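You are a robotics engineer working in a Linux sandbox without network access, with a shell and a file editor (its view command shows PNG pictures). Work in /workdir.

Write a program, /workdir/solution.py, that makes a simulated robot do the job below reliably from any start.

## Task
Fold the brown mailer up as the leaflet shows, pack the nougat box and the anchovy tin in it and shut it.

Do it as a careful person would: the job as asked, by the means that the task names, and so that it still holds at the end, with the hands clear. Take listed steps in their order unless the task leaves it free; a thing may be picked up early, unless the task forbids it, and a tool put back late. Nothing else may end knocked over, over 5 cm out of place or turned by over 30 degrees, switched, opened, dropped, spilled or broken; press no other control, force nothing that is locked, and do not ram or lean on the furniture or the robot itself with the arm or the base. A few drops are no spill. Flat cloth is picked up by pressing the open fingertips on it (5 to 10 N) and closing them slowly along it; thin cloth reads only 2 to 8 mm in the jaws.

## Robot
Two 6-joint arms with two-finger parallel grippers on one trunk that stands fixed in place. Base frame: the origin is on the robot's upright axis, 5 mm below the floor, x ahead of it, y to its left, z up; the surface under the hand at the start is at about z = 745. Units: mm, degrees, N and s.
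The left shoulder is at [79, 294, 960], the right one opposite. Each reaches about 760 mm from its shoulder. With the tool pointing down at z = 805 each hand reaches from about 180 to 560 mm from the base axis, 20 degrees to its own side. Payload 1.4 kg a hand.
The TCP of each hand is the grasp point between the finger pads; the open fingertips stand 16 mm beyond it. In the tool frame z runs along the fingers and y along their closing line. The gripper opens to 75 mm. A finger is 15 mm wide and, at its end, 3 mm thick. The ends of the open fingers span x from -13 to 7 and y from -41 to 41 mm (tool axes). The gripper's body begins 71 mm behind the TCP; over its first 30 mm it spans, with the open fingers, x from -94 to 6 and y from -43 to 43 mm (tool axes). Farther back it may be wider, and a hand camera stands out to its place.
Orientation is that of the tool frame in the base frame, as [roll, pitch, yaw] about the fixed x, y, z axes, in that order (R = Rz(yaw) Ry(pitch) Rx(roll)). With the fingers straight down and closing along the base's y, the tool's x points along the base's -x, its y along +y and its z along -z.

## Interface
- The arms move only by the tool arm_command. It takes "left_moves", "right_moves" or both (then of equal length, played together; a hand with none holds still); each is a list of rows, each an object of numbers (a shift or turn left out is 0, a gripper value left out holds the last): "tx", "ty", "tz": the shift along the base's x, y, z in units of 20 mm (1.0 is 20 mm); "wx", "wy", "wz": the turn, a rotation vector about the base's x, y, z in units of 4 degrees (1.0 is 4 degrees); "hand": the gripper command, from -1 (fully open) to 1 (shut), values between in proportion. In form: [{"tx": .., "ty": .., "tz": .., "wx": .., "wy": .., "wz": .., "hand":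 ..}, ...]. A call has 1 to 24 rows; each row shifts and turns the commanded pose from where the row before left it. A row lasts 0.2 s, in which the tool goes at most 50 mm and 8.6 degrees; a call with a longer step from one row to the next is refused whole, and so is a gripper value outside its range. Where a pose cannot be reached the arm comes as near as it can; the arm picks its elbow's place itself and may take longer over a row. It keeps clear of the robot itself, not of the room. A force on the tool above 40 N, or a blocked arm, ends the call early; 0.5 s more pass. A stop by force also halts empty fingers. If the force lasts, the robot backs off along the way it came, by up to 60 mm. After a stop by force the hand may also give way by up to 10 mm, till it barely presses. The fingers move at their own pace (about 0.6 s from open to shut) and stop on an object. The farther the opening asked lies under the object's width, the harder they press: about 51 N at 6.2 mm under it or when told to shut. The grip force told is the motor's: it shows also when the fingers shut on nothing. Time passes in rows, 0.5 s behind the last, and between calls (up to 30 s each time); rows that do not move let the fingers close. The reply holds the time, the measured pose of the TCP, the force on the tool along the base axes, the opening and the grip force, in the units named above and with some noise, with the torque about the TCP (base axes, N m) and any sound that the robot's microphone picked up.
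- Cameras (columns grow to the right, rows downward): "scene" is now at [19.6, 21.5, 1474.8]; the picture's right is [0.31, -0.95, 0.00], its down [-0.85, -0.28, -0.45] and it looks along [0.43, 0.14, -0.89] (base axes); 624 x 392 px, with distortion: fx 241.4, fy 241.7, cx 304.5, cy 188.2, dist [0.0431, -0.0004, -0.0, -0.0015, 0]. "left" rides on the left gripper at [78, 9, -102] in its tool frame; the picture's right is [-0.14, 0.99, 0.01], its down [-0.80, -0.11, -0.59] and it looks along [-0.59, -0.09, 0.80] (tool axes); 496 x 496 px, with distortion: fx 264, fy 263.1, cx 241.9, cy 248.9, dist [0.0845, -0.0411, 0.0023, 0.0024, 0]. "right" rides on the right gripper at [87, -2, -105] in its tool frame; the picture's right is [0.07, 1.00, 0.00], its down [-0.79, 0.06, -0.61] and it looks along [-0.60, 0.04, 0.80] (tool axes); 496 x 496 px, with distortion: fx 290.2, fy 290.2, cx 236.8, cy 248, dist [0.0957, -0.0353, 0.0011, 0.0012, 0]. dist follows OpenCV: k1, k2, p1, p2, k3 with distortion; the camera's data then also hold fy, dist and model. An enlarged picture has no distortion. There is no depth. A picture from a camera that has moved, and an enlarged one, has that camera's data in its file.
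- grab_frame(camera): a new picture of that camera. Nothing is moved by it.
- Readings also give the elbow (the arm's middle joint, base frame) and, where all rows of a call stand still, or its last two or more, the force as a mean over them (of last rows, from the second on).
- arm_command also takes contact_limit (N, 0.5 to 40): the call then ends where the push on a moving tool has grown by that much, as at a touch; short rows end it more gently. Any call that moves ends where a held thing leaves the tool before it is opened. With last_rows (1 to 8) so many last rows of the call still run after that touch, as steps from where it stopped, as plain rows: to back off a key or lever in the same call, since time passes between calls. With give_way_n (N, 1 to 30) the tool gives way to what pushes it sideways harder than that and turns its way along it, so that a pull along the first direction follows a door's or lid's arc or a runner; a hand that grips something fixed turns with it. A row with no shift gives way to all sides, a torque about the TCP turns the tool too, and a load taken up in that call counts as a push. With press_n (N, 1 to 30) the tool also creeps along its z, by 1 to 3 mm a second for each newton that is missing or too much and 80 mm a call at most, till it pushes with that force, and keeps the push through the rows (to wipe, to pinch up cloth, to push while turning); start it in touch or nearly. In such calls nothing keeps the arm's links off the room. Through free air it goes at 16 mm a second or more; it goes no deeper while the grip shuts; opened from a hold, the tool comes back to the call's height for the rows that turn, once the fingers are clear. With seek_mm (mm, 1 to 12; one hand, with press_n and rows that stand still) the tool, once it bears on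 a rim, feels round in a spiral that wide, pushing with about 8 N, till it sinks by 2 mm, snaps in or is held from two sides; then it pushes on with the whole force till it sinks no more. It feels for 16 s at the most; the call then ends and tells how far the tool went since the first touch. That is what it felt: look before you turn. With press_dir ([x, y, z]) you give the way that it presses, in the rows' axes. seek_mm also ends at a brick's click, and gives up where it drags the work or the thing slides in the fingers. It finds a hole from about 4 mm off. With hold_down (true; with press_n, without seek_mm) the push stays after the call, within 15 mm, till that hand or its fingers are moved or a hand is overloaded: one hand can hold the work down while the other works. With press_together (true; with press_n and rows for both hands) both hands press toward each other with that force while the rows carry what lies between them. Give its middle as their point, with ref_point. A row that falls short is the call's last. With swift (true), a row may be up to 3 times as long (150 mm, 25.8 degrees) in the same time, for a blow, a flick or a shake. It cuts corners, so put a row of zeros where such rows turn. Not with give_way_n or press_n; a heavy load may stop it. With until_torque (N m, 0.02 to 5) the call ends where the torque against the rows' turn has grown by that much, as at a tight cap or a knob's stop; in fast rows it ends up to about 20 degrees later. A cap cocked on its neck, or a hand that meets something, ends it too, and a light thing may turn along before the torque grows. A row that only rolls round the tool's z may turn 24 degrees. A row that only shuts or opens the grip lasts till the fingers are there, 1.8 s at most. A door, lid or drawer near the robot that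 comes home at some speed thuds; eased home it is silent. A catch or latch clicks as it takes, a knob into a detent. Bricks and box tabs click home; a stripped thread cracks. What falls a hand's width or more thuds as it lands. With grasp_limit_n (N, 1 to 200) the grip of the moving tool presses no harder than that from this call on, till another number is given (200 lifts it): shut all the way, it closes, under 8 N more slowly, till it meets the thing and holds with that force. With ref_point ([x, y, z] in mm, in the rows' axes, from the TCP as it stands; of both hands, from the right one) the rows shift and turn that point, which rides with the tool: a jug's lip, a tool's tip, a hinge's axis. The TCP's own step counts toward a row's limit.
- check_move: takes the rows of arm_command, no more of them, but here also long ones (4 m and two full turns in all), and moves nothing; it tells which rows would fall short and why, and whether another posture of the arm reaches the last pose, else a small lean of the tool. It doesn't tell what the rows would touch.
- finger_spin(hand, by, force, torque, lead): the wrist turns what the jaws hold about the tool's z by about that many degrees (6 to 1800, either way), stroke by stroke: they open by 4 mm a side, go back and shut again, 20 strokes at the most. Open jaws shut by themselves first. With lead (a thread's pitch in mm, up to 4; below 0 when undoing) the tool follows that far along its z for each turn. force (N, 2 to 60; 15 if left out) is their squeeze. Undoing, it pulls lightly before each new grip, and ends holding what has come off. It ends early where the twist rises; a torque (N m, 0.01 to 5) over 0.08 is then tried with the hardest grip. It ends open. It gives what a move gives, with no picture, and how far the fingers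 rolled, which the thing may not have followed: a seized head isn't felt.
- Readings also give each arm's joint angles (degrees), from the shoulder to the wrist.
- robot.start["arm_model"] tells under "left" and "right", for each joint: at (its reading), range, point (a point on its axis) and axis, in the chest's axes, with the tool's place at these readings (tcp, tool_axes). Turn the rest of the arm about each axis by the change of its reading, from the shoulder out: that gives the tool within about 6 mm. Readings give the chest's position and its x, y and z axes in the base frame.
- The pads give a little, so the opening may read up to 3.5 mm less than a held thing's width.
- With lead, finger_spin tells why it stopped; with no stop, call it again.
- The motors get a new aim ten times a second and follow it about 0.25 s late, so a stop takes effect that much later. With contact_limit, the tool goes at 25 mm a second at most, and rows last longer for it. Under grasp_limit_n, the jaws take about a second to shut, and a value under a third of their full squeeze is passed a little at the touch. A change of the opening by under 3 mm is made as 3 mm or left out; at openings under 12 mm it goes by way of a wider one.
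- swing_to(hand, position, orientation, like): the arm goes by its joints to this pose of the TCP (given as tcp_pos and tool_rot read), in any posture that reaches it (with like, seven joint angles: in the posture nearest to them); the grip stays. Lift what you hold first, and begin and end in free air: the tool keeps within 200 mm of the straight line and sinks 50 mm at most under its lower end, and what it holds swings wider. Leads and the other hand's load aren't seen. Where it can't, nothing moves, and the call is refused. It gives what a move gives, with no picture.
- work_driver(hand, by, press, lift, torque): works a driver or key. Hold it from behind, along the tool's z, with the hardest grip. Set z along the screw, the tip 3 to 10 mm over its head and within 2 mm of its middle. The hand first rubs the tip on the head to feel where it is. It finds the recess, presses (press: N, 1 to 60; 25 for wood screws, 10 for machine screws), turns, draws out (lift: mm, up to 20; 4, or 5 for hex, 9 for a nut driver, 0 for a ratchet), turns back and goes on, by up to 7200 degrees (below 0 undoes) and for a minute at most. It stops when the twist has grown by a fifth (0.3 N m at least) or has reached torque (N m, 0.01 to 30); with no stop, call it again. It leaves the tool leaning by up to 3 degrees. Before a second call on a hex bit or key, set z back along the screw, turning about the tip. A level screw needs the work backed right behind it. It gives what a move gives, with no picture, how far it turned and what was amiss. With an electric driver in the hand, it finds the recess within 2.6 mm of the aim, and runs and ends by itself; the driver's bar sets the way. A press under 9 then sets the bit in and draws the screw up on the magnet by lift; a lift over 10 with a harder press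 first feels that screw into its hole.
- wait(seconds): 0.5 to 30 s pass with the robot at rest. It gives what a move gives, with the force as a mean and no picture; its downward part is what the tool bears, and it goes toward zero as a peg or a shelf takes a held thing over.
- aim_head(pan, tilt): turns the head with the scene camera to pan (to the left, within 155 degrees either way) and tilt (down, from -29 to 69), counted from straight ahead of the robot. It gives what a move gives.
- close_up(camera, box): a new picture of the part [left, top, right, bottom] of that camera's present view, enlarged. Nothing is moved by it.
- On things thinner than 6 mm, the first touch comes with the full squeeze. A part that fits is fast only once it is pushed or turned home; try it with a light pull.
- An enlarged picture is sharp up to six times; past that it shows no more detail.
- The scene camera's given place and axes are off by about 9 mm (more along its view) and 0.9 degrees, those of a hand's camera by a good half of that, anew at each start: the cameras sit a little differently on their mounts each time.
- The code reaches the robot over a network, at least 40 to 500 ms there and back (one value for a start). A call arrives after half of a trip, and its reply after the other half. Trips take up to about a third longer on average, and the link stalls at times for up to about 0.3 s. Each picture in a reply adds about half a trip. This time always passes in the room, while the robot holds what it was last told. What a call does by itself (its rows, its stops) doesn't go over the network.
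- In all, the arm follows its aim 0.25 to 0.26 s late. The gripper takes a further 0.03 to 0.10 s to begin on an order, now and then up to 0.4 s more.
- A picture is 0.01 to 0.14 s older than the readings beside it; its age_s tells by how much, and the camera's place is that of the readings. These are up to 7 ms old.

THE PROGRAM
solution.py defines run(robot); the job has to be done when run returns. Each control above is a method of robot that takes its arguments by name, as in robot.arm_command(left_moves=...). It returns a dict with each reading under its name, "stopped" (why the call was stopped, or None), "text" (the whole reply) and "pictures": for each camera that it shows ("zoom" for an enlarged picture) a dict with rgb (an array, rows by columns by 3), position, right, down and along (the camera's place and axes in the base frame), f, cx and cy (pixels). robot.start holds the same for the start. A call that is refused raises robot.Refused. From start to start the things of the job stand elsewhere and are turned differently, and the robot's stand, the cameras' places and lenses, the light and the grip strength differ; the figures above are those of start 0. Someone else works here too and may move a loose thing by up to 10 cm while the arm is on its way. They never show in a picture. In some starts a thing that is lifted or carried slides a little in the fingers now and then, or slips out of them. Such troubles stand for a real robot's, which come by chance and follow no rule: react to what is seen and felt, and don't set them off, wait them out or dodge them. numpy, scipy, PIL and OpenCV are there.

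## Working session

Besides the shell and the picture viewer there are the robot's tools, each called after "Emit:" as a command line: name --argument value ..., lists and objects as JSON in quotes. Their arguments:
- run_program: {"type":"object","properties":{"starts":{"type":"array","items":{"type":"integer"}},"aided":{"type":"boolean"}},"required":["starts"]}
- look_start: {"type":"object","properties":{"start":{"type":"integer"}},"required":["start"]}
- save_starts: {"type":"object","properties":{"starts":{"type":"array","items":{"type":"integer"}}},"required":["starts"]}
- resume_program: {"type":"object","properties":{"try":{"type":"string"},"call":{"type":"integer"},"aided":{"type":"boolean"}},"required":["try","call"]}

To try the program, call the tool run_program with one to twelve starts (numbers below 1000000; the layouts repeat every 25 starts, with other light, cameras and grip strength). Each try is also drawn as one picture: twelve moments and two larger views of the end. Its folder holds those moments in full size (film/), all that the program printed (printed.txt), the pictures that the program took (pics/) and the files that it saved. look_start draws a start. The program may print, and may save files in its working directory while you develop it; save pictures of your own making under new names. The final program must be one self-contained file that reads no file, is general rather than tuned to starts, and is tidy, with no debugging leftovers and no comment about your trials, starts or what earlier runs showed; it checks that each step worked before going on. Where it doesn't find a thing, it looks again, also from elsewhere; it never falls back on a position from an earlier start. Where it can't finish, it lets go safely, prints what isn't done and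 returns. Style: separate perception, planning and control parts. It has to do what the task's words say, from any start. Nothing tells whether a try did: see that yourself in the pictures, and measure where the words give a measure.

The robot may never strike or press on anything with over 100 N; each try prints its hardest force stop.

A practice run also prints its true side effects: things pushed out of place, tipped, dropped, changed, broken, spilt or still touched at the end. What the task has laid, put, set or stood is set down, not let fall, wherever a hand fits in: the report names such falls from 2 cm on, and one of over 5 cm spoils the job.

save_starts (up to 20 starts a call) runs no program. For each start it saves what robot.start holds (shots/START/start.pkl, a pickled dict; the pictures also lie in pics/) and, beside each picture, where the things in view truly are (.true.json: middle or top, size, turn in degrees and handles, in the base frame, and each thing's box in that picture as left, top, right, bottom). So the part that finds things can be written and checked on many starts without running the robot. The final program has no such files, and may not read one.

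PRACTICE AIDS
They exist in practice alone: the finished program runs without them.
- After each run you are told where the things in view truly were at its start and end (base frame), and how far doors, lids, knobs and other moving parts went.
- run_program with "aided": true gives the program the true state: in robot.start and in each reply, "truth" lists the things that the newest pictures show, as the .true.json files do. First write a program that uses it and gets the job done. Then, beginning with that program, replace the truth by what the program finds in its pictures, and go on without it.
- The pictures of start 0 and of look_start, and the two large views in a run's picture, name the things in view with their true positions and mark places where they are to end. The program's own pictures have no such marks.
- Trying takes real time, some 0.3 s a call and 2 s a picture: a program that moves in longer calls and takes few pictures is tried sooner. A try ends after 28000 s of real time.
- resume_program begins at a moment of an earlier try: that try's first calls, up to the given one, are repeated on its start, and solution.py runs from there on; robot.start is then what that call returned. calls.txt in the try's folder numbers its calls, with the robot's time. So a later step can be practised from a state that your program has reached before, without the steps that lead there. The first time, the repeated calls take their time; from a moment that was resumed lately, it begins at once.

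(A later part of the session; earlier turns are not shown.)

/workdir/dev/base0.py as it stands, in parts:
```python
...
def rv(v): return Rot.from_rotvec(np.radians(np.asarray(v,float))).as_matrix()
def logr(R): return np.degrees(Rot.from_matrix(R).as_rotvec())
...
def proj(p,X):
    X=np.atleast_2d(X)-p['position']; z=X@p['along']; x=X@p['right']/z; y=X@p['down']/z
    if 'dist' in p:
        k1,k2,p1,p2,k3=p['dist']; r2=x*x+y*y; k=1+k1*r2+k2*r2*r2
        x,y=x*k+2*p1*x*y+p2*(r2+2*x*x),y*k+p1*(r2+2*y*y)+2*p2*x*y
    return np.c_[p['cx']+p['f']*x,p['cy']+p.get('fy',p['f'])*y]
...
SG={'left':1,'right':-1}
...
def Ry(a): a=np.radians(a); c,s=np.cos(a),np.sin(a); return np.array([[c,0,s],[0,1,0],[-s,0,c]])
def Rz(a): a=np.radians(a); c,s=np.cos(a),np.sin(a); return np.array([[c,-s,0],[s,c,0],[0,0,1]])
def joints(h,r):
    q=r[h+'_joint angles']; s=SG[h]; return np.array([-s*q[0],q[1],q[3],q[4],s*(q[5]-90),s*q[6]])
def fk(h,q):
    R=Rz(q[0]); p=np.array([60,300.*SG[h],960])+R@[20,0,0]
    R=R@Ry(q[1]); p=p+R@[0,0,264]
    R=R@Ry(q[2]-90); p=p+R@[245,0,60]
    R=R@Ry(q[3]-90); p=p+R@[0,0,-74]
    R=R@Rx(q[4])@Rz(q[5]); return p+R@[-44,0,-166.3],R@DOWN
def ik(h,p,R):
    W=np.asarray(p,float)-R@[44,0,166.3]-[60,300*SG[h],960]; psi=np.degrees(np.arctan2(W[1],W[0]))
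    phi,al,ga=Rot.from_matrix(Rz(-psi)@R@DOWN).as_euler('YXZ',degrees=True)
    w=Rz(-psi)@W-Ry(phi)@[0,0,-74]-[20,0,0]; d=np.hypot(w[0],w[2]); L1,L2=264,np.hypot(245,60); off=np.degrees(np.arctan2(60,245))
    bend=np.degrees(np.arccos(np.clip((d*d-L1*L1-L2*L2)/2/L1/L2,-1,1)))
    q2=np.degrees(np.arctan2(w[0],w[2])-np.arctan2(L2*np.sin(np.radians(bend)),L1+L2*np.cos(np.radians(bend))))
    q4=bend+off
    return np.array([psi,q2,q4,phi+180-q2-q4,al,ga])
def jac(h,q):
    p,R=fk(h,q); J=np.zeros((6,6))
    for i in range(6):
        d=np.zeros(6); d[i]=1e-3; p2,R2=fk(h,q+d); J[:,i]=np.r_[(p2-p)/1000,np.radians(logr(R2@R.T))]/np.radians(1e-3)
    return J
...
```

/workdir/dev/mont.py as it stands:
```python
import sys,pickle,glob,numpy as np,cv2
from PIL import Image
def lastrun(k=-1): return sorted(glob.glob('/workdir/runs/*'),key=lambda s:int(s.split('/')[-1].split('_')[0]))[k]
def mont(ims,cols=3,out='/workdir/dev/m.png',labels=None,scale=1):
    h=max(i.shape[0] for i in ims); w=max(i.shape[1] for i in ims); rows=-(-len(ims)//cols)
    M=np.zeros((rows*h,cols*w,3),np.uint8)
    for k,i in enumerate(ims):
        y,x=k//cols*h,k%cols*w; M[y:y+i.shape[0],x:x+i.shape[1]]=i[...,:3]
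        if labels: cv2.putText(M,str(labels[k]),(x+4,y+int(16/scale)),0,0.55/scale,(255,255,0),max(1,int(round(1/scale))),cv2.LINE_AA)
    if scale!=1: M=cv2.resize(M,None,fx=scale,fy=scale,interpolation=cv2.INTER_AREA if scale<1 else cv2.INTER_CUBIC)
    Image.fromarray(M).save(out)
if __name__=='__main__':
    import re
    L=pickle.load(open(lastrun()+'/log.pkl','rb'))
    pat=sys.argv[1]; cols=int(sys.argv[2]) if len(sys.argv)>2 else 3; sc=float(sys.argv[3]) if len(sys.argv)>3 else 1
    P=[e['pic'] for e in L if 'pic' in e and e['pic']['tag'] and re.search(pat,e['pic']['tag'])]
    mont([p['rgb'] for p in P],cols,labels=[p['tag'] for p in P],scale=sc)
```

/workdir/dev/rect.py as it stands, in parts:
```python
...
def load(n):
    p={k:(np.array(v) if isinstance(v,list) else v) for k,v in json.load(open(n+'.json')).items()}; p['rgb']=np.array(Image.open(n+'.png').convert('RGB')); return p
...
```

Emit:
run_program --starts '[12,16,0]' --aided true

```text
start 12: the program ran to its end; ended at 236 s after 143 calls; force stops 0; side effects: none; picture: runs/005_start12/film.png
truly, at the start (base frame, mm): brown mailer middle [371.0, -13.0, 746.0], turned -87.0 degrees; nougat box middle [438.0, 332.0, 753.0], turned -54.0 degrees; brown mailer inside top [375.0, -13.0, 748.0], turned -87.0 degrees; anchovy tin middle [311.0, -292.0, 755.0], turned -157.0 degrees; piston middle [209.0, 701.0, 768.0], turned -123.0 degrees; mailer leaflet middle [588.0, -421.0, 877.0], turned -107.0 degrees; brown mailer right inner wall middle [381.0, -204.0, 746.0], turned to 0.0 degrees (shut 90.0, open 0.0); steel barrel middle [352.0, 775.0, 789.0], turned -121.0 degrees; brown mailer right wall top middle [379.0, -171.0, 746.0], turned to -0.0 degrees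 (shut 90.0, open 0.0); brown mailer left inner wall middle [360.0, 178.0, 746.0], turned to 0.0 degrees (shut 90.0, open 0.0); brown mailer right front ear middle [294.0, -131.0, 746.0], turned to -0.0 degrees (shut 90.0, open 0.0); brown mailer right outer wall middle [377.0, -137.0, 746.0], turned to -0.0 degrees (shut 90.0, open 0.0); brown mailer left wall top middle [362.0, 144.0, 746.0], turned to 0.0 degrees (shut 90.0, open 0.0)
truly, at the end (base frame, mm): brown mailer middle [371.0, -13.0, 746.0], turned -87.0 degrees; nougat box middle [438.0, 332.0, 753.0], turned -54.0 degrees; brown mailer inside top [375.0, -13.0, 748.0], turned -87.0 degrees; anchovy tin middle [311.0, -292.0, 755.0], turned -157.0 degrees; piston middle [209.0, 701.0, 768.0], turned -123.0 degrees; mailer leaflet middle [588.0, -421.0, 877.0], turned -107.0 degrees; brown mailer right inner wall middle [381.0, -204.0, 746.0], turned to 0.0 degrees (shut 90.0, open 0.0); brown mailer left inner wall middle [360.0, 178.0, 746.0], turned to 0.0 degrees (shut 90.0, open 0.0); brown mailer right wall top middle [379.0, -171.0, 746.0], turned to -0.0 degrees (shut 90.0, open 0.0); brown mailer right front ear middle [294.0, -131.0, 746.0], turned to -0.0 degrees (shut 90.0, open 0.0); brown mailer left wall top middle [362.0, 144.0, 746.0], turned to 0.0 degrees (shut 90.0, open 0.0); brown mailer right outer wall middle [377.0, -137.0, 746.0], turned to -0.0 degrees (shut 90.0, open 0.0); brown mailer left front ear middle [282.0, 96.0, 746.0], turned to -0.0 degrees (shut 90.0, open 0.0); brown mailer left outer wall middle [364.0, 111.0, 746.0], turned to -0.0 degrees (shut 90.0, open 0.0); brown mailer right back ear middle [460.0, -122.0, 746.0], turned to -0.0 degrees (shut 90.0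, open 0.0)
truly, parts that move: brown mailer right inner wall turns from 90 (shut) to 0 (open) degrees: 0 at the start, 0 to 0 on the way, 0 at the end; brown mailer right wall top turns from 90 (shut) to 0 (open) degrees: -0 at the start, -0 to -0 on the way, -0 at the end; brown mailer left inner wall turns from 90 (shut) to 0 (open) degrees: 0 at the start, 0 to 0 on the way, 0 at the end; brown mailer right front ear turns from 90 (shut) to 0 (open) degrees: -0 at the start, -0 to -0 on the way, -0 at the end; brown mailer right outer wall turns from 90 (shut) to 0 (open) degrees: -0 at the start, -0 to -0 on the way, -0 at the end; brown mailer left wall top turns from 90 (shut) to 0 (open) degrees: 0 at the start, 0 to 0 on the way, 0 at the end; brown mailer left outer wall turns from 90 (shut) to 0 (open) degrees: -0 at the start, -0 to -0 on the way, -0 at the end; brown mailer left front ear turns from 90 (shut) to 0 (open) degrees: -0 at the start, -0 to -0 on the way, -0 at the end

start 16: the program ran to its end; ended at 155 s after 143 calls; force stops 0; side effects: none; picture: runs/005_start16/film.png
truly, at the start (base frame, mm): brown mailer middle [385.0, -4.0, 736.0], turned -90.0 degrees; nougat box middle [308.0, -323.0, 743.0], turned 109.0 degrees; brown mailer inside top [389.0, -4.0, 738.0], turned -90.0 degrees; anchovy tin middle [465.0, 285.0, 745.0], turned 5.0 degrees; brown mailer right wall top middle [386.0, -162.0, 736.0], turned to -0.0 degrees (shut 90.0, open 0.0); brown mailer right inner wall middle [386.0, -195.0, 736.0], turned to 0.0 degrees (shut 90.0, open 0.0); brown mailer right outer wall middle [385.0, -128.0, 736.0], turned to -0.0 degrees (shut 90.0, open 0.0); brown mailer right front ear middle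 [302.0, -118.0, 736.0], turned to -0.0 degrees (shut 90.0, open 0.0); brown mailer right back ear middle [468.0, -117.0, 736.0], turned to -0.0 degrees (shut 90.0, open 0.0); brown mailer front wall middle [300.0, -5.0, 736.0], turned to 0.0 degrees (shut 90.0, open 0.0); brown mailer back wall middle [469.0, -4.0, 736.0], turned to -0.0 degrees (shut 90.0, open 0.0); brown mailer right lid wing middle [553.0, -108.0, 736.0], turned to 0.0 degrees (shut 90.0, open 0.0); steel barrel middle [381.0, 660.0, 782.0], turned -66.0 degrees; brown mailer lid middle [552.0, -3.0, 736.0], turned to -0.0 degrees (shut 90.0, open 0.0); mailer leaflet middle [501.0, -462.0, 867.0], turned -118.0 degrees; brown mailer left front ear middle [301.0, 109.0, 736.0], turned to -0.0 degrees (shut 90.0, open 0.0)
truly, at the end (base frame, mm): brown mailer middle [385.0, -4.0, 736.0], turned -90.0 degrees; nougat box middle [308.0, -323.0, 743.0], turned 109.0 degrees; brown mailer inside top [389.0, -4.0, 738.0], turned -90.0 degrees; anchovy tin middle [465.0, 285.0, 745.0], turned 5.0 degrees; mailer leaflet middle [501.0, -462.0, 867.0], turned -118.0 degrees; brown mailer left front ear middle [301.0, 109.0, 736.0], turned to -0.0 degrees (shut 90.0, open 0.0); brown mailer left inner wall middle [384.0, 187.0, 736.0], turned to 0.0 degrees (shut 90.0, open 0.0); brown mailer left wall top middle [384.0, 154.0, 736.0], turned to 0.0 degrees (shut 90.0, open 0.0); brown mailer left outer wall middle [384.0, 120.0, 736.0], turned to -0.0 degrees (shut 90.0, open 0.0); brown mailer front wall middle [300.0, -5.0, 736.0], turned to 0.0 degrees (shut 90.0, open 0.0); brown mailer right inner wall middle [386.0, -195.0, 736.0], turned to 0.0 degrees (shut 90.0, open 0.0); brown mailer left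 back ear middle [467.0, 110.0, 736.0], turned to 0.0 degrees (shut 90.0, open 0.0); brown mailer right wall top middle [386.0, -162.0, 736.0], turned to -0.0 degrees (shut 90.0, open 0.0); brown mailer right front ear middle [302.0, -118.0, 736.0], turned to -0.0 degrees (shut 90.0, open 0.0); brown mailer right outer wall middle [385.0, -128.0, 736.0], turned to -0.0 degrees (shut 90.0, open 0.0); brown mailer back wall middle [469.0, -4.0, 736.0], turned to -0.0 degrees (shut 90.0, open 0.0)
truly, parts that move: brown mailer right wall top turns from 90 (shut) to 0 (open) degrees: -0 at the start, -0 to -0 on the way, -0 at the end; brown mailer right inner wall turns from 90 (shut) to 0 (open) degrees: 0 at the start, 0 to 0 on the way, 0 at the end; brown mailer right outer wall turns from 90 (shut) to 0 (open) degrees: -0 at the start, -0 to -0 on the way, -0 at the end; brown mailer right front ear turns from 90 (shut) to 0 (open) degrees: -0 at the start, -0 to -0 on the way, -0 at the end; brown mailer right back ear turns from 90 (shut) to 0 (open) degrees: -0 at the start, -0 to -0 on the way, -0 at the end; brown mailer front wall turns from 90 (shut) to 0 (open) degrees: 0 at the start, 0 to 0 on the way, 0 at the end; brown mailer back wall turns from 90 (shut) to 0 (open) degrees: -0 at the start, -0 to -0 on the way, -0 at the end; brown mailer right lid wing turns from 90 (shut) to 0 (open) degrees: 0 at the start, 0 to 0 on the way, 0 at the end

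start 0: the program ran to its end; ended at 160 s after 142 calls; force stops 0; side effects: none; picture: runs/005_start0/film.png
truly, at the start (base frame, mm): brown mailer middle [375.0, 78.0, 747.0], turned -71.0 degrees; nougat box middle [330.0, 462.0, 754.0], turned 44.0 degrees; brown mailer inside top [379.0, 80.0, 748.0], turned -71.0 degrees; anchovy tin middle [382.0, -292.0, 755.0], turned 9.0 degrees; brown mailer left outer wall middle [334.0, 195.0, 747.0], turned to -0.0 degrees (shut 90.0, open 0.0); brown mailer left wall top middle [323.0, 227.0, 747.0], turned to 0.0 degrees (shut 90.0, open 0.0); brown mailer right front ear middle [334.0, -56.0, 747.0], turned to -0.0 degrees (shut 90.0, open 0.0); brown mailer left inner wall middle [312.0, 259.0, 747.0], turned to 0.0 degrees (shut 90.0, open 0.0); brown mailer left back ear middle [416.0, 213.0, 747.0], turned to 0.0 degrees (shut 90.0, open 0.0); brown mailer left front ear middle [259.0, 158.0, 747.0], turned to -0.0 degrees (shut 90.0, open 0.0); brown mailer front wall middle [296.0, 51.0, 747.0], turned to 0.0 degrees (shut 90.0, open 0.0); brown mailer right outer wall middle [416.0, -39.0, 747.0], turned to -0.0 degrees (shut 90.0, open 0.0); brown mailer back wall middle [455.0, 106.0, 747.0], turned to -0.0 degrees (shut 90.0, open 0.0); brown mailer right wall top middle [427.0, -71.0, 747.0], turned to 0.0 degrees (shut 90.0, open 0.0); brown mailer left lid wing middle [499.0, 232.0, 747.0], turned to 0.0 degrees (shut 90.0, open 0.0); brown mailer right inner wall middle [438.0, -102.0, 747.0], turned to 0.0 degrees (shut 90.0, open 0.0)
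truly, at the end (base frame, mm): brown mailer middle [375.0, 78.0, 747.0], turned -71.0 degrees; nougat box middle [330.0, 462.0, 754.0], turned 44.0 degrees; brown mailer inside top [379.0, 80.0, 748.0], turned -71.0 degrees; anchovy tin middle [382.0, -292.0, 755.0], turned 9.0 degrees; brown mailer left inner wall middle [312.0, 259.0, 747.0], turned to 0.0 degrees (shut 90.0, open 0.0); brown mailer left wall top middle [323.0, 227.0, 747.0], turned to 0.0 degrees (shut 90.0, open 0.0); brown mailer left outer wall middle [334.0, 195.0, 747.0], turned to -0.0 degrees (shut 90.0, open 0.0); brown mailer left back ear middle [416.0, 213.0, 747.0], turned to 0.0 degrees (shut 90.0, open 0.0); brown mailer left front ear middle [259.0, 158.0, 747.0], turned to -0.0 degrees (shut 90.0, open 0.0); brown mailer left lid wing middle [499.0, 232.0, 747.0], turned to 0.0 degrees (shut 90.0, open 0.0); steel barrel middle [271.0, 757.0, 793.0], turned -87.0 degrees; mailer leaflet middle [630.0, -290.0, 878.0], turned -102.0 degrees; brown mailer back wall middle [455.0, 106.0, 747.0], turned to -0.0 degrees (shut 90.0, open 0.0); brown mailer right inner wall middle [438.0, -102.0, 747.0], turned to 0.0 degrees (shut 90.0, open 0.0); brown mailer front wall middle [296.0, 51.0, 747.0], turned to 0.0 degrees (shut 90.0, open 0.0); brown mailer right front ear middle [334.0, -56.0, 747.0], turned to -0.0 degrees (shut 90.0, open 0.0)
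truly, parts that move: brown mailer left outer wall turns from 90 (shut) to 0 (open) degrees: -0 at the start, -0 to -0 on the way, -0 at the end; brown mailer left wall top turns from 90 (shut) to 0 (open) degrees: 0 at the start, 0 to 0 on the way, 0 at the end; brown mailer right front ear turns from 90 (shut) to 0 (open) degrees: -0 at the start, -0 to -0 on the way, -0 at the end; brown mailer left inner wall turns from 90 (shut) to 0 (open) degrees: 0 at the start, 0 to 0 on the way, 0 at the end; brown mailer left back ear turns from 90 (shut) to 0 (open) degrees: 0 at the start, 0 to 0 on the way, 0 at the end; brown mailer left front ear turns from 90 (shut) to 0 (open) degrees: -0 at the start, -0 to -0 on the way, -0 at the end; brown mailer front wall turns from 90 (shut) to 0 (open) degrees: 0 at the start, 0 to 0 on the way, 0 at the end; brown mailer right outer wall turns from 90 (shut) to 0 (open) degrees: -0 at the start, -0 to -0 on the way, -0 at the end
```

```bash
cd /workdir; cat runs/00[567]*/out.txt; python3 dev/mont.py '(left|right)[0-5]$' 6 0.5
```

```text
(no output)
```

View /workdir/dev/m.png

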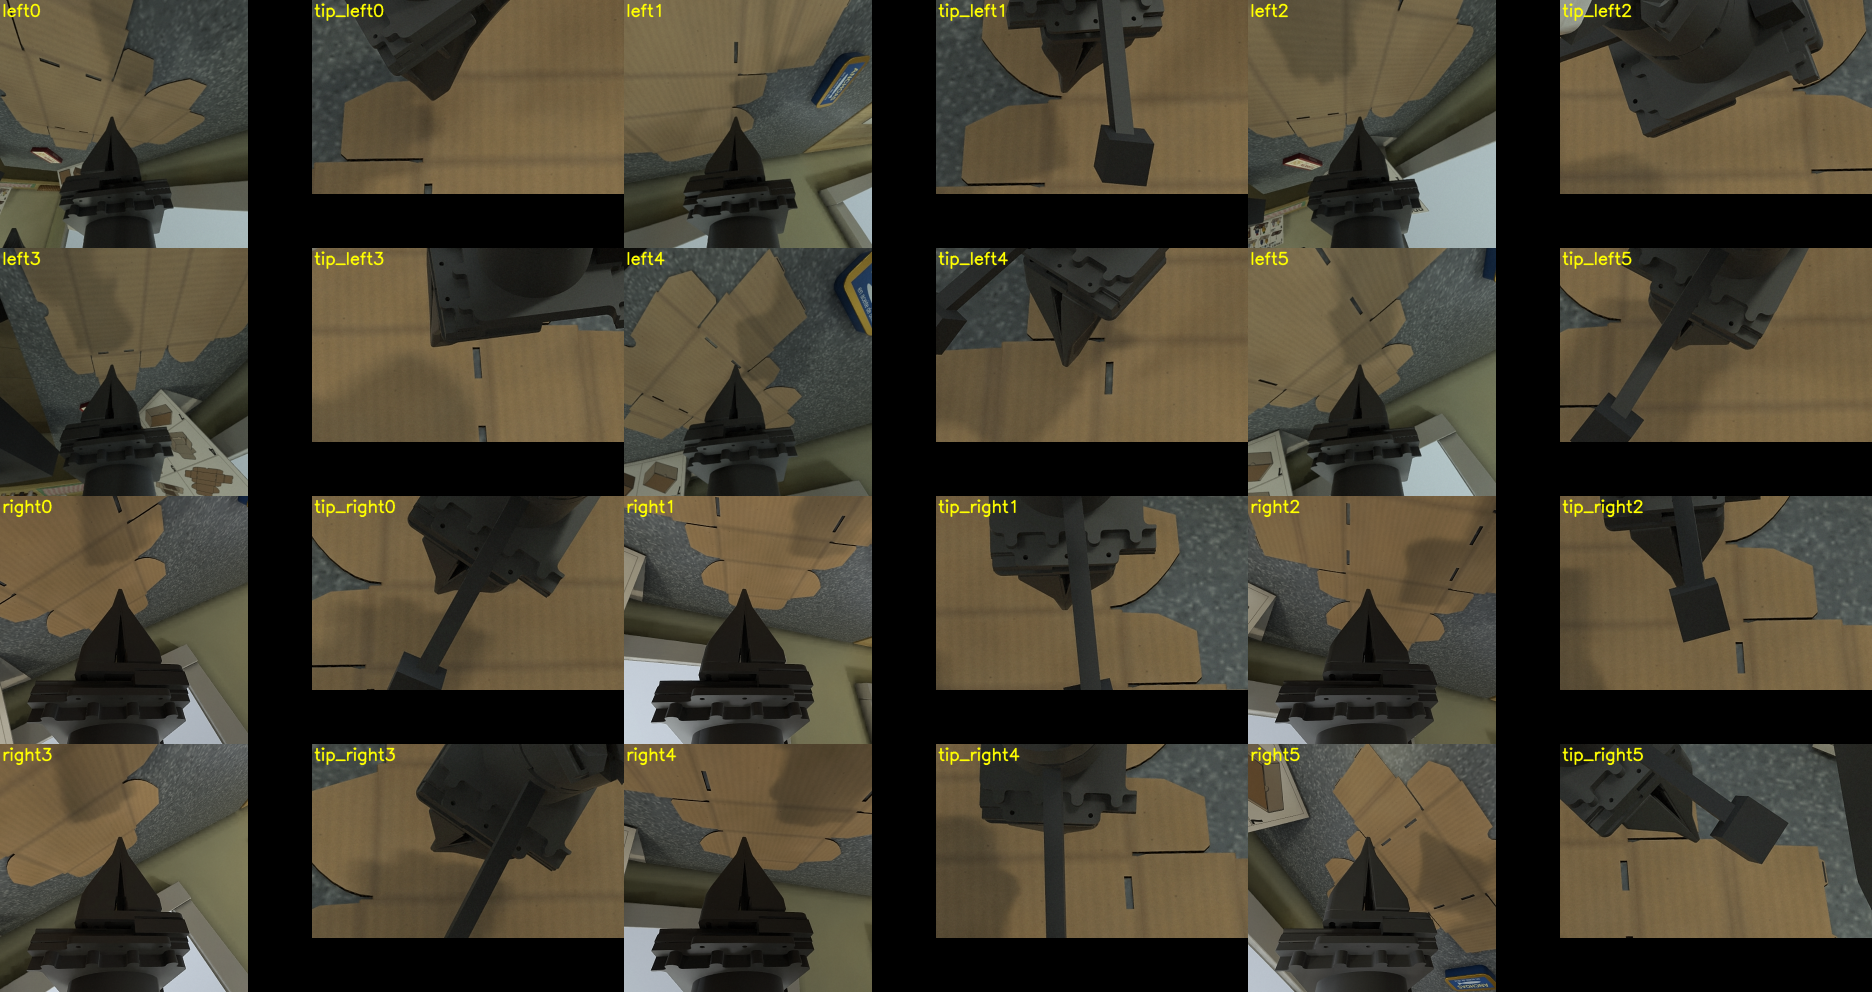

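```bash
cd /workdir; cat > dev/flat0.py <<'E'
from scipy.optimize import least_squares
from scipy import ndimage as ndi
def _half():
    notch=[(11*np.sin(a),-115+11*np.cos(a)) for a in np.radians([0,30,60,90])]
    tuck=[(53.1+24*np.cos(a),250.3+24*np.sin(a)) for a in np.radians([0,22.5,45,67.5,90])]
    return notch+[(90,-115),(90,-113.2),(115,-111.1),(139,-97.3),(139,-61),(136,-57.2),(136,-55.3),(154.3,-55.3),(154.3,-51.2),(219,-48.3),
      (219,-38.5),(221.7,-37.2),(221.7,-20),(219,-18.2),(219,18.2),(221.7,20),(221.7,37.2),(219,38.5),(219,48.3),(154.3,51.2),(154.3,55.3),(136,55.3),(136,57.2),(139,61),(139,97.3),(115,111.1),(90,113.2),(90,115),(82,115),
      (82,117.9),(89.7,119.2),(96,121.8),(107,128.8),(116,137.7),(124,147.9),(133.2,162),(133.2,195.1),(82,212.5),(82,219.7),(77.1,219.7)]+tuck
HALF=np.array(_half()); OUT=np.r_[HALF,HALF[:0:-1]*[-1,1]]
def sample_outline(poly,step=4):
    P=[];N=[];I=[]
    for i,(a,b) in enumerate(zip(poly,np.roll(poly,-1,0))):
        L=np.linalg.norm(b-a)
        if L<7: continue
        d=(b-a)/L
        for t in np.linspace(2.5,L-2.5,max(1,int(L/step))): P.append(a+d*t); N.append([d[1],-d[0]]); I.append(i)
    return np.c_[P,np.zeros(len(P))],np.c_[N,np.zeros(len(P))],np.array(I)
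OP,ON,OI=sample_outline(OUT)
_k=abs(OP[:,0])<220; OP,ON,OI=OP[_k],ON[_k],OI[_k]
def camRt(p): return np.array([p['right'],p['down'],p['along']]).T,np.array(p['position'])
def withRt(p,R,t): return dict(p,right=R[:,0],down=R[:,1],along=R[:,2],position=t)
def brown(p,inside):
    im=p['rgb'].astype('f4'); 
    f=im[...,0]-im[...,2]
    return f
def samp(im,u): return cv2.remap(im,u[...,0].astype('f4'),u[...,1].astype('f4'),cv2.INTER_LINEAR,borderMode=cv2.BORDER_REPLICATE)
def edges(p,f,X,Nn,rng):
    u=proj(p,X); T=np.cross([0,0,1.],Nn); t=proj(p,X+T*.5)-u; t/=np.linalg.norm(t,axis=1)[:,None]; n=np.c_[t[:,1],-t[:,0]]
    n*=np.sign(((proj(p,X+Nn*.5)-u)*n).sum(1))[:,None]
    H,W=f.shape; d=(X-p['position']); z=d@p['along']
    ok=(u[:,0]>3)&(u[:,0]<W-4)&(u[:,1]>3)&(u[:,1]<H-4)&(z>0.55*np.linalg.norm(d,axis=1))
    s=np.arange(-rng-4,rng+4.01,.5); U=u[:,None]+s[None,:,None]*n[:,None]; v=samp(f,U)
    g=-ndi.gaussian_filter1d(v,1.6,axis=1,order=1); g[:,:8]=0; g[:,-8:]=0
    k=g.argmax(1).clip(8,len(s)-9); i=np.arange(len(k)); a,b,c=g[i,k-1],g[i,k],g[i,k+1]
    o=s[k]+.25*(a-c)/np.minimum(a-2*b+c,-1e-6); ok&=(v[i,k-6]-v[i,k+6]>18)&(k>8)&(k<len(s)-9)
    e=u+o[:,None]*n
    if 'mask' in p: ok&=samp(p['mask'],e[None])[0]==0
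    return ok,e,n
def fitcam(ps,c,B,ranges=(25,25,14,8,4,3,2)):
    X=(OP+[0,0,1.5])@B.T+c; Nn=ON@B.T; R,t=camRt(ps[0]); R=Rot.from_matrix(R).as_matrix(); F=[brown(p,None) for p in ps]
    for rg in ranges:
        E=[edges(withRt(p,R,t),f,X,Nn,rg) for p,f in zip(ps,F)]
        def res(x): 
            R2=rv(x[3:])@R
            return np.concatenate([((proj(withRt(p,R2,t+x[:3]),X[ok])-e[ok])*n[ok]).sum(1) for p,(ok,e,n) in zip(ps,E)]+[x*[.02,.02,.02,.05,.05,.05]*rg/3])
        r=least_squares(res,np.zeros(6),loss='cauchy',f_scale=rg/6); R=rv(r.x[3:])@R; t=t+r.x[:3]
    return R,t,r.fun[:-6],E,np.linalg.inv(r.jac.T@r.jac)
def handmask(p):
    im=cv2.GaussianBlur(p['rgb'],(0,0),1).astype('f4')
    return None
E
cat > dev/an2.py <<'E'
exec(open('dev/base0.py').read()); exec(open('dev/flat0.py').read())
import sys; sys.path.insert(0,'dev'); from mont import mont
D={}
for st in (12,16,0):
    L=pickle.load(open(f'runs/005_start{st}/log.pkl','rb'))
    m=L[0]['truth'][0]; c=np.array(m['centre']); B=Rz(m['yaw'])
    P={e['pic']['tag']:e for e in L if 'pic' in e}
    ps=[P[f'blank{k}']['pic'] for k in range(3)]
    R,t,r,E,C=fitcam(ps,c,B,(70,70,50,25,14,8,4,3,2)); R0,t0=camRt(ps[0])
    print(st,'scene',t-t0,logr(R@R0.T).round(2).tolist(),len(r),np.median(abs(r)).round(2),np.sqrt(np.diag(C))*.3)
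    D[st]={'scene':(R,t),'c':c,'B':B}
    for h in SG:
        S=np.array([P[f'{h}{n}']['pic']['rgb'] for n in range(22)]).astype('f4'); mask=(S.max(-1).max(0)<110)|((S[...,0]-S[...,2]).max(0)<25); mask[:225]=0; mask[380:]=1
        mask=cv2.dilate(mask.astype('u1'),np.ones((7,7)))
        D[st][h]=[]
        for n in range(22):
            e=P[f'{h}{n}']; p=dict(e['pic'],mask=mask); R,t,r,E,C=fitcam([p],c,B); R0,t0=camRt(p)
            tcp=np.array(e['state'][h+'_tcp_pos']); dR=R@R0.T
            if n<6: print(h,n,'tcp err',t+dR@(tcp-t0)-tcp,'rot',logr(dR),len(r),np.median(abs(r)).round(2))
            D[st][h].append(dict(R=R,t=t,R0=R0,t0=t0,r=r,E=E,C=C,state=e['state'],cmd=e['cmd'][h],pic={k:v for k,v in p.items() if k not in('rgb','mask')}))
pickle.dump(D,open('dev/cal.pkl','wb'))
E
time python3 dev/an2.py
```

```text
12 scene [  7.9  -8.9 -16.4] [-0.46, 0.06, 0.22] 395 0.3 [0.2 0.5 0.2 0.  0.  0. ]
left 0 tcp err [ 4.1  4.3 -9.3] rot [ 0.7 -4.6 -4.4] 112 0.14
left 1 tcp err [  8.8   5.3 -11.8] rot [ 0.5 -4.2 -4.2] 112 0.16
left 2 tcp err [-6.2 -1.  -5.2] rot [ 1.2 -6.9 -1.9] 166 0.1
left 3 tcp err [  5.7   2.9 -18.2] rot [-0.4 -5.7 -4.1] 147 0.19
left 4 tcp err [-8.2 -0.9 -5.5] rot [ 1.2 -6.5 -3. ] 123 0.13
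left 5 tcp err [-7.9 -0.6 -5. ] rot [ 1.1 -6.5 -2.9] 131 0.15
right 0 tcp err [-2.4  5.2 -8.3] rot [ 2.5 -0.6  2. ] 131 0.13
right 1 tcp err [ 3.6 12.2 -4.4] rot [ 3.  -2.9  3. ] 136 0.09
right 2 tcp err [ -0.9   9.2 -10.8] rot [ 3.1 -3.2  2.9] 183 0.14
right 3 tcp err [ -3.1   5.6 -10.5] rot [ 3.1 -1.1  2.8] 183 0.16
right 4 tcp err [ -0.9  12.6 -15.3] rot [ 4.3 -2.5  2.3] 260 0.18
right 5 tcp err [ 2.2 10.2 -8.6] rot [ 2.7 -3.7  3.1] 213 0.13
16 scene [ -9.   -1.8 -10.8] [-0.16, -0.23, -0.55] 380 0.34 [0.2 0.5 0.2 0.  0.  0. ]
left 0 tcp err [-0.5 12.9  6.7] rot [-0.4  1.3  3.5] 213 0.13
left 1 tcp err [-7.6  2.5  5.3] rot [-1.3 -1.   3.9] 121 0.11
left 2 tcp err [-1.4 14.8  3.2] rot [-1.2  1.6  2.7] 184 0.13
left 3 tcp err [ 1.4 10.9  4.4] rot [0.  0.9 3.5] 157 0.11
left 4 tcp err [-2.5  6.6  7.4] rot [-0.2 -0.2  3.6] 182 0.25
left 5 tcp err [-7.4  8.2  4.4] rot [-1.7 -0.4  3.4] 151 0.18
right 0 tcp err [-2.8  3.1  6.1] rot [ 0.1 -2.9 -1.3] 137 0.09
right 1 tcp err [-2.5  6.8  5.1] rot [-0.2 -3.4 -1.6] 183 0.15
right 2 tcp err [-1.1  9.   1.3] rot [-0.8 -4.  -0.8] 150 0.16
right 3 tcp err [-3.9  1.7  6.9] rot [ 0.1 -2.5 -1.4] 125 0.09
right 4 tcp err [-1.9  6.8  6.9] rot [ 0.2 -3.3 -1.6] 143 0.12
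right 5 tcp err [-0.8 11.1  1.7] rot [ 0.2 -4.4 -0.7] 155 0.15
0 scene [-6.7  5.  -8.6] [-0.23, -1.11, 0.0] 414 0.26 [0.3 0.5 0.2 0.  0.  0. ]
left 0 tcp err [ 0.8 -5.7  1.8] rot [-3.  -4.   3.2] 128 0.17
left 1 tcp err [-0.1 -3.5  2.8] rot [-2.  -2.6  2.7] 184 0.21
left 2 tcp err [ 1.6 -6.   2.8] rot [-1.7 -3.1  3.5] 181 0.23
left 3 tcp err [ 0.9 -4.1 -0.8] rot [-0.2 -2.7  3.3] 177 0.23
left 4 tcp err [-5.2 -5.1  4.3] rot [-4.  -2.6  2.7] 232 0.16
left 5 tcp err [ 0.7 -6.1  3.6] rot [-2.2 -3.4  3. ] 162 0.14
right 0 tcp err [ 2.4 -3.4 -4. ] rot [-3.3 -0.8 -0.1] 141 0.13
right 1 tcp err [ -3.8   1.1 -10.9] rot [-1.9 -1.1  1.1] 133 0.18
right 2 tcp err [ 0.4 -4.1 -8.3] rot [-2.5 -0.6  0.9] 189 0.14
right 3 tcp err [-2.3  1.6 -4.9] rot [-1.5 -0.2  1.5] 89 0.11
right 4 tcp err [ 1.1 -2.7 -8.2] rot [-2.2 -0.8  1. ] 203 0.1
right 5 tcp err [-1.9  0.5 -3.5] rot [-1.8  0.1  1.2] 140 0.13
real	0m6.637s
user	0m6.410s
sys	0m0.348s
```

```bash
cd /workdir; cat > dev/an3.py <<'E'
exec(open('dev/base0.py').read()); exec(open('dev/flat0.py').read())
np.set_printoptions(precision=2,formatter={'float':lambda x:'%6.2f'%x})
D=pickle.load(open('dev/cal.pkl','rb'))
for st in D:
  for h in SG:
    O=[o for o in D[st][h] if np.median(abs(o['r']))<.3 and len(o['r'])>80]
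    for o in O:
        s=o['state']; o['p']=np.array(s[h+'_tcp_pos']); o['Rt']=Rot.from_euler('xyz',s[h+'_tool_rot'],degrees=True).as_matrix(); o['q']=ik(h,o['p'],o['Rt'])
    mt=np.mean([o['Rt'].T@(o['t0']-o['p']) for o in O],0); mR=Rot.from_matrix([o['Rt'].T@o['R0'] for o in O]).mean().as_matrix()
    def dq(x):
        out=[]
        for o in O:
            R=o['R']@(rv(x[3:6])@mR).T; p=o['t']-R@(mt+x[:3]); out.append(ik(h,p,R)-o['q'])
        return np.array(out)
    def res(x):
        d=dq(x); return np.r_[((d-d.mean(0))).ravel()/.5,x[:3]/4,x[3:]/.5]
    r=least_squares(res,np.zeros(6),loss='soft_l1'); d=dq(r.x)
    print(st,h,len(O),'mount',r.x,'\n  mean',d.mean(0),'std',d.std(0))
    if st==12 and h=='left' or st==0 and h=='right':
        for o,e in zip(O,d): print(o['q'].round().astype(int).tolist(),e,np.sign(ik(h,*o['cmd'])-o['q']).astype(int))
E
time python3 dev/an3.py
```

```text
12 left 22 mount [ -4.11   3.85   2.37  -0.51  -0.11  -0.10] 
  mean [ -1.45  -1.78   2.45  -4.24   2.52  -3.29] std [  0.63   1.17   2.06   1.94   0.32   0.91]
[-21, 71, 36, 79, -14, 67] [ -0.80  -2.97   6.11  -6.86   2.36  -3.51] [-1  1 -1  1 -1  1]
[-22, 76, 25, 86, -13, 63] [ -0.48  -1.59   4.04  -5.51   2.29  -3.97] [-1 -1  1 -1  1 -1]
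[-21, 46, 113, -9, -47, 115] [ -0.85  -1.65   2.84  -8.41   2.37  -1.79] [-1 -1 -1  1  1 -1]
[-20, 75, 24, 82, -38, 58] [ -0.31  -0.53   2.79  -1.98   2.21  -6.03] [-1 -1  1 -1  1 -1]
[-19, 42, 102, 18, -38, 116] [ -0.96  -1.90   3.80  -7.11   2.61  -2.38] [-1  1 -1  1  1 -1]
[-19, 42, 102, 17, -38, 117] [ -0.88  -1.88   3.76  -5.92   2.64  -3.59] [-1 -1 -1  1  1 -1]
[-17, 80, 19, 87, -31, 44] [ -0.77   2.97  -5.35   0.05   2.39  -4.25] [-1 -1  1 -1  1 -1]
[-20, 29, 120, 17, 0, 117] [ -1.14  -2.16   2.75  -4.41   2.64  -2.83] [-1  1 -1  1  1 -1]
[-20, 29, 119, 17, 1, 117] [ -1.13  -2.24   2.85  -4.08   2.33  -3.57] [-1  1 -1  1 -1 -1]
[-20, 29, 120, 17, 1, 117] [ -1.35  -2.22   2.82  -4.07   2.34  -3.56] [ 1  1 -1  1 -1 -1]
[-29, 40, 86, 41, -44, -19] [ -1.60  -2.45   2.95  -4.68   2.42  -2.87] [-1  1 -1  1  1 -1]
[-51, 25, 120, 32, 43, 112] [ -1.97  -1.07   0.38  -1.10   2.20  -2.04] [ 1  1 -1  1 -1 -1]
[-40, 33, 119, -5, -13, 52] [ -1.95  -1.44   1.65  -3.79   2.91  -3.63] [-1  1 -1  1  1 -1]
[-25, 23, 118, 32, -18, -15] [ -2.66  -2.21   2.26  -4.03   2.16  -2.43] [-1  1 -1  1  1 -1]
[-26, 30, 88, 56, -10, -37] [ -2.26  -2.35   2.77  -3.91   2.15  -2.44] [-1  1  1 -1  1 -1]
[-22, 23, 133, -4, -34, 55] [ -1.75  -2.20   2.45  -4.69   3.04  -2.79] [-1  1 -1  1  1 -1]
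[-17, 47, 87, 36, -50, -33] [ -1.84  -3.11   4.40  -5.81   2.17  -2.68] [-1 -1  1 -1  1 -1]
[-38, 29, 110, 23, -8, 115] [ -1.23  -2.01   3.09  -4.83   2.60  -3.59] [ 1  1 -1  1 -1 -1]
[-36, 32, 111, -21, -10, 42] [ -1.68  -2.16   2.26  -3.30   2.47  -4.31] [-1  1 -1  1  1 -1]
[-25, 27, 110, 5, -21, 8] [ -2.16  -2.19   2.48  -3.84   2.79  -3.52] [-1  1 -1  1  1 -1]
[-33, 4, 137, 6, 25, 71] [ -2.41  -2.17   0.99  -1.53   3.05  -2.71] [-1  1 -1  1 -1 -1]
[-43, 10, 133, -4, 4, 98] [ -1.74  -1.68   1.76  -3.55   3.34  -3.90] [ 1  1 -1  1 -1 -1]
12 right 22 mount [  3.55  -0.61  11.05   0.35   0.12   0.01] 
  mean [  0.64  -2.88   4.21  -5.27   1.55   2.13] std [  0.45   0.53   1.18   0.96   0.37   0.43]
16 left 18 mount [  3.72   7.09  -6.07  -0.50  -0.40  -0.11] 
  mean [  0.68  -1.08   1.80  -0.54  -0.92   2.87] std [  0.41   0.26   0.61   0.92   0.24   0.57]
16 right 22 mount [  2.29  -2.09  -7.68   0.00   0.19   0.06] 
  mean [  1.63  -1.19   2.48  -3.79  -2.76  -2.39] std [  0.39   0.61   0.95   0.79   0.40   0.54]
0 left 22 mount [  4.85  -0.54   3.11  -0.11  -0.11   0.03] 
  mean [ -0.23  -2.81   3.55  -4.48  -0.49   3.73] std [  0.60   0.57   1.21   1.15   0.37   0.58]
0 right 22 mount [  0.05  -0.95   0.64  -0.12   0.64   0.03] 
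  mean [  0.69   1.05  -1.01   0.88  -2.47   0.88] std [  0.28   0.21   0.54   0.45   0.25   0.33]
[38, 33, 105, 12, 0, 51] [  0.66   0.78  -0.56   0.64  -2.68   0.92] [ 1  1 -1 -1  1  1]
[37, 58, 51, 59, 20, -87] [  0.88   0.78  -0.35   0.19  -2.68   0.80] [-1 -1  1 -1  1 -1]
[52, 57, 39, 75, -13, -42] [  0.63   1.03  -0.42   0.37  -2.50   0.66] [ 1 -1  1 -1 -1  1]
[32, 57, 61, 70, 15, -68] [  0.94   1.59  -2.74   1.78  -2.08   0.47] [-1 -1  1 -1  1 -1]
[50, 35, 85, 44, -13, -74] [  0.58   1.07  -0.56   0.39  -2.43   1.01] [ 1 -1  1 -1 -1 -1]
[36, 45, 57, 73, -13, -70] [  0.91   1.22  -1.76   1.42  -2.00   0.46] [-1  1 -1  1  1  1]
[39, 45, 78, 23, -1, 21] [  0.75   1.00  -0.85   0.76  -2.36   1.15] [-1  1  1 -1  1  1]
[53, 45, 75, 53, -27, 46] [  0.42   1.27  -1.19   1.22  -2.24   0.82] [ 1 -1  1  1 -1  1]
[40, 33, 103, 13, 8, -27] [  0.94   1.06  -0.63   0.34  -2.63   1.16] [-1 -1  1 -1  1 -1]
[47, 66, 29, 82, 13, 16] [  0.50   0.78  -0.72   0.75  -2.66   0.68] [ 1  1 -1  1 -1  1]
[32, 61, 43, 62, 5, -28] [  1.22   1.04  -1.45   1.43  -2.71   0.37] [ 1 -1  1 -1 -1 -1]
[39, 59, 53, 51, 11, -40] [  0.49   1.25  -1.26   0.91  -2.62   1.00] [ 1 -1  1 -1  1 -1]
[36, 60, 52, 67, 14, -41] [  0.87   0.73  -0.83   0.42  -2.51   0.63] [-1  1 -1  1  1 -1]
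[40, 65, 36, 52, 10, 16] [  0.40   1.17  -1.04   0.97  -2.42   1.22] [ 1 -1  1 -1  1  1]
[40, 44, 74, 54, -29, -71] [  0.92   1.17  -1.25   1.22  -2.02   0.64] [-1 -1 -1  1 -1 -1]
[44, 32, 95, 27, 10, -84] [  0.26   0.82  -0.54   0.61  -2.34   1.45] [ 1 -1  1 -1  1 -1]
[50, 57, 52, 50, -6, 45] [  0.29   1.11  -0.91   0.93  -2.18   1.28] [ 1 -1  1 -1 -1  1]
[52, 44, 88, 26, 1, -99] [  0.33   1.16  -0.94   0.81  -2.77   1.34] [ 1 -1  1 -1  1 -1]
[32, 54, 57, 43, 1, -32] [  1.14   0.87  -1.46   1.67  -2.71   0.50] [ 1  1 -1  1 -1  1]
[36, 30, 96, 28, 2, -22] [  0.87   0.79  -0.47   0.57  -2.88   0.46] [ 1 -1  1 -1  1  1]
[55, 36, 95, 21, -12, 10] [  0.32   1.17  -0.74   0.55  -2.29   1.35] [ 1  1 -1 -1 -1  1]
[41, 59, 43, 54, 0, 40] [  0.76   1.21  -1.55   1.39  -2.52   1.03] [1 1 1 1 1 1]
real	0m1.027s
user	0m1.155s
sys	0m0.064s
```

```bash
cd /workdir; cat > dev/an4.py <<'E'
exec(open('dev/base0.py').read()); exec(open('dev/flat0.py').read())
np.set_printoptions(precision=2,formatter={'float':lambda x:'%5.2f'%x})
D=pickle.load(open('dev/cal.pkl','rb'))
import sys
SIG=dict(off=[3]*6,mt=[6]*3,mr=[.6]*3,bt=[15]*3,br=[1]*2,flex=[2]*4,gain=[.02]*6,back=[.4]*6,link=[3]*2,ecc=[.5]*12)
def grav(h,q):
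    s2=np.sin(np.radians(q[1]))*264; f=np.sin(np.radians(q[1]+q[2]-13.8))*252; ph=np.radians(q[1]+q[2]+q[3]); w=np.sin(ph)*(74+90*np.cos(np.radians(q[4]))); w5=np.cos(ph)*np.sin(np.radians(q[4]))*90
    return np.array([(s2*3+f*1.9+w*1.)/1000,(f*1.9+w)/500,w/160,w5/90])
def model(h,o,P):
    q=o['q']; q=q+P['off']+P['gain']*(q-[0,40,80,40,0,0])+P['back']*o['sg']+P['ecc'][:6]*np.sin(np.radians(q))+P['ecc'][6:]*np.cos(np.radians(q)); q[1:5]+=P['flex']*grav(h,o['q'])
    p,R=fk(h,q); p=p+Rz(q[0])@(Ry(q[1])@[0,0,P['link'][0]]+Ry(q[1]+q[2]-13.8)@[0,0,P['link'][1]]); b=np.array([60,300*SG[h],900]); Rb=rv([*P['br'],0]); p=b+Rb@(p-b)+P['bt']; R=Rb@R
    return p+R@P['mt'],R@rv(P['mr'])
for use in ('off mt mr','off mt mr bt','off mt mr bt br','off mt mr bt flex','off mt mr bt back','off mt mr bt gain','off mt mr bt flex back','off mt mr bt flex back gain br link'):
 use=use.split(); print(use); RR=[]
 for st in D:
  for h in SG:
    O=[o for o in D[st][h] if np.median(abs(o['r']))<.3 and len(o['r'])>80]
    for o in O:
        s=o['state']; o['p']=np.array(s[h+'_tcp_pos']); o['Rt']=Rot.from_euler('xyz',s[h+'_tool_rot'],degrees=True).as_matrix(); o['q']=joints(h,s)
        dR=o['R']@o['R0'].T; o['pm']=o['t']+dR@(o['p']-o['t0']); o['Rm']=dR@o['Rt']; o['sg']=np.clip((ik(h,*o['cmd'])-o['q'])/.3,-1,1)
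    def un(x):
        P={k:np.zeros(len(v)) for k,v in SIG.items()}; i=0
        for k in use: n=len(SIG[k]); P[k]=x[i:i+n]*SIG[k]; i+=n
        return P
    def err(x):
        P=un(x); out=[]
        for o in O:
            p,R=model(h,o,P); out.append(np.r_[p-o['pm'],logr(R@o['Rm'].T)])
        return np.array(out)
    r=least_squares(lambda x:np.r_[(err(x)/[1,1,1,.3,.3,.3]).ravel(),x],np.zeros(sum(len(SIG[k]) for k in use)),loss='soft_l1',max_nfev=12)
    RR.append(err(r.x))
    if len(use)==6: print(st,h,err(r.x).std(0),{k:un(r.x)[k].round(2).tolist() for k in use})
 print('  ->',np.vstack(RR).std(0))
E
time python3 dev/an4.py
```

```text
['off', 'mt', 'mr']
  -> [ 1.83  2.46  2.38  0.32  0.34  0.30]
['off', 'mt', 'mr', 'bt']
  -> [ 1.41  1.79  1.46  0.22  0.22  0.27]
['off', 'mt', 'mr', 'bt', 'br']
  -> [ 1.36  1.62  1.24  0.21  0.21  0.21]
['off', 'mt', 'mr', 'bt', 'flex']
  -> [ 1.37  1.62  1.27  0.19  0.18  0.27]
['off', 'mt', 'mr', 'bt', 'back']
  -> [ 1.29  1.47  1.37  0.20  0.21  0.26]
['off', 'mt', 'mr', 'bt', 'gain']
  -> [ 1.41  1.28  1.14  0.19  0.18  0.28]
['off', 'mt', 'mr', 'bt', 'flex', 'back']
12 left [ 1.15  1.87  1.41  0.23  0.17  0.26] {'off': [-0.19, -2.47, 1.83, -4.02, 1.94, -4.3], 'mt': [-7.83, 1.13, -0.42], 'mr': [-0.28, -0.02, 0.09], 'bt': [-8.65, -7.61, -2.26], 'flex': [1.41, 0.06, 0.35, 0.4], 'back': [-0.04, -0.02, 0.16, 0.27, -0.1, 0.15]}
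12 right [ 1.92  1.15  1.16  0.12  0.19  0.23] {'off': [-0.66, -1.43, -0.16, -3.42, 1.88, 3.5], 'mt': [-0.04, -1.39, 6.8], 'mr': [0.23, 0.1, -0.08], 'bt': [-16.99, 2.14, -5.92], 'flex': [1.3, -0.33, 0.61, 0.15], 'back': [-0.35, -0.08, -0.09, -0.0, -0.06, -0.01]}
16 left [ 1.22  1.00  1.09  0.19  0.15  0.36] {'off': [-0.16, -1.94, 1.42, -0.75, -0.39, 3.55], 'mt': [4.31, 4.87, -9.51], 'mr': [0.04, -0.05, -0.12], 'bt': [2.63, 5.15, -3.27], 'flex': [1.04, 0.03, 1.0, 0.27], 'back': [-0.02, -0.07, -0.04, 0.06, 0.05, 0.12]}
16 right [ 0.50  1.30  0.91  0.17  0.18  0.23] {'off': [-0.05, -2.28, 0.48, -2.08, -2.27, -0.7], 'mt': [-0.46, -1.54, -6.38], 'mr': [0.31, 0.31, 0.04], 'bt': [-13.45, 7.07, -6.66], 'flex': [1.64, -0.73, 0.7, 0.01], 'back': [-0.15, -0.04, -0.09, -0.16, -0.05, -0.09]}
0 left [ 1.10  1.31  0.97  0.17  0.21  0.23] {'off': [0.56, -1.16, -0.35, -3.59, -0.91, 2.82], 'mt': [0.2, -0.84, 0.11], 'mr': [-0.35, -0.32, -0.08], 'bt': [-13.87, -0.31, -0.45], 'flex': [0.98, 0.59, 0.72, 0.35], 'back': [-0.15, -0.11, -0.06, -0.04, -0.07, 0.04]}
0 right [ 1.07  1.39  1.23  0.17  0.13  0.21] {'off': [0.38, -2.54, 0.56, 1.78, -2.35, 1.14], 'mt': [1.84, 0.03, 0.04], 'mr': [-0.17, 0.58, -0.04], 'bt': [3.6, 5.69, -12.75], 'flex': [1.29, -0.4, 0.52, 0.41], 'back': [-0.16, -0.09, 0.05, 0.04, -0.02, -0.01]}
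  -> [ 1.24  1.39  1.14  0.18  0.17  0.25]
['off', 'mt', 'mr', 'bt', 'flex', 'back', 'gain', 'br', 'link']
  -> [ 1.18  1.12  0.78  0.16  0.16  0.18]
real	0m37.067s
user	0m36.872s
sys	0m0.039s
```

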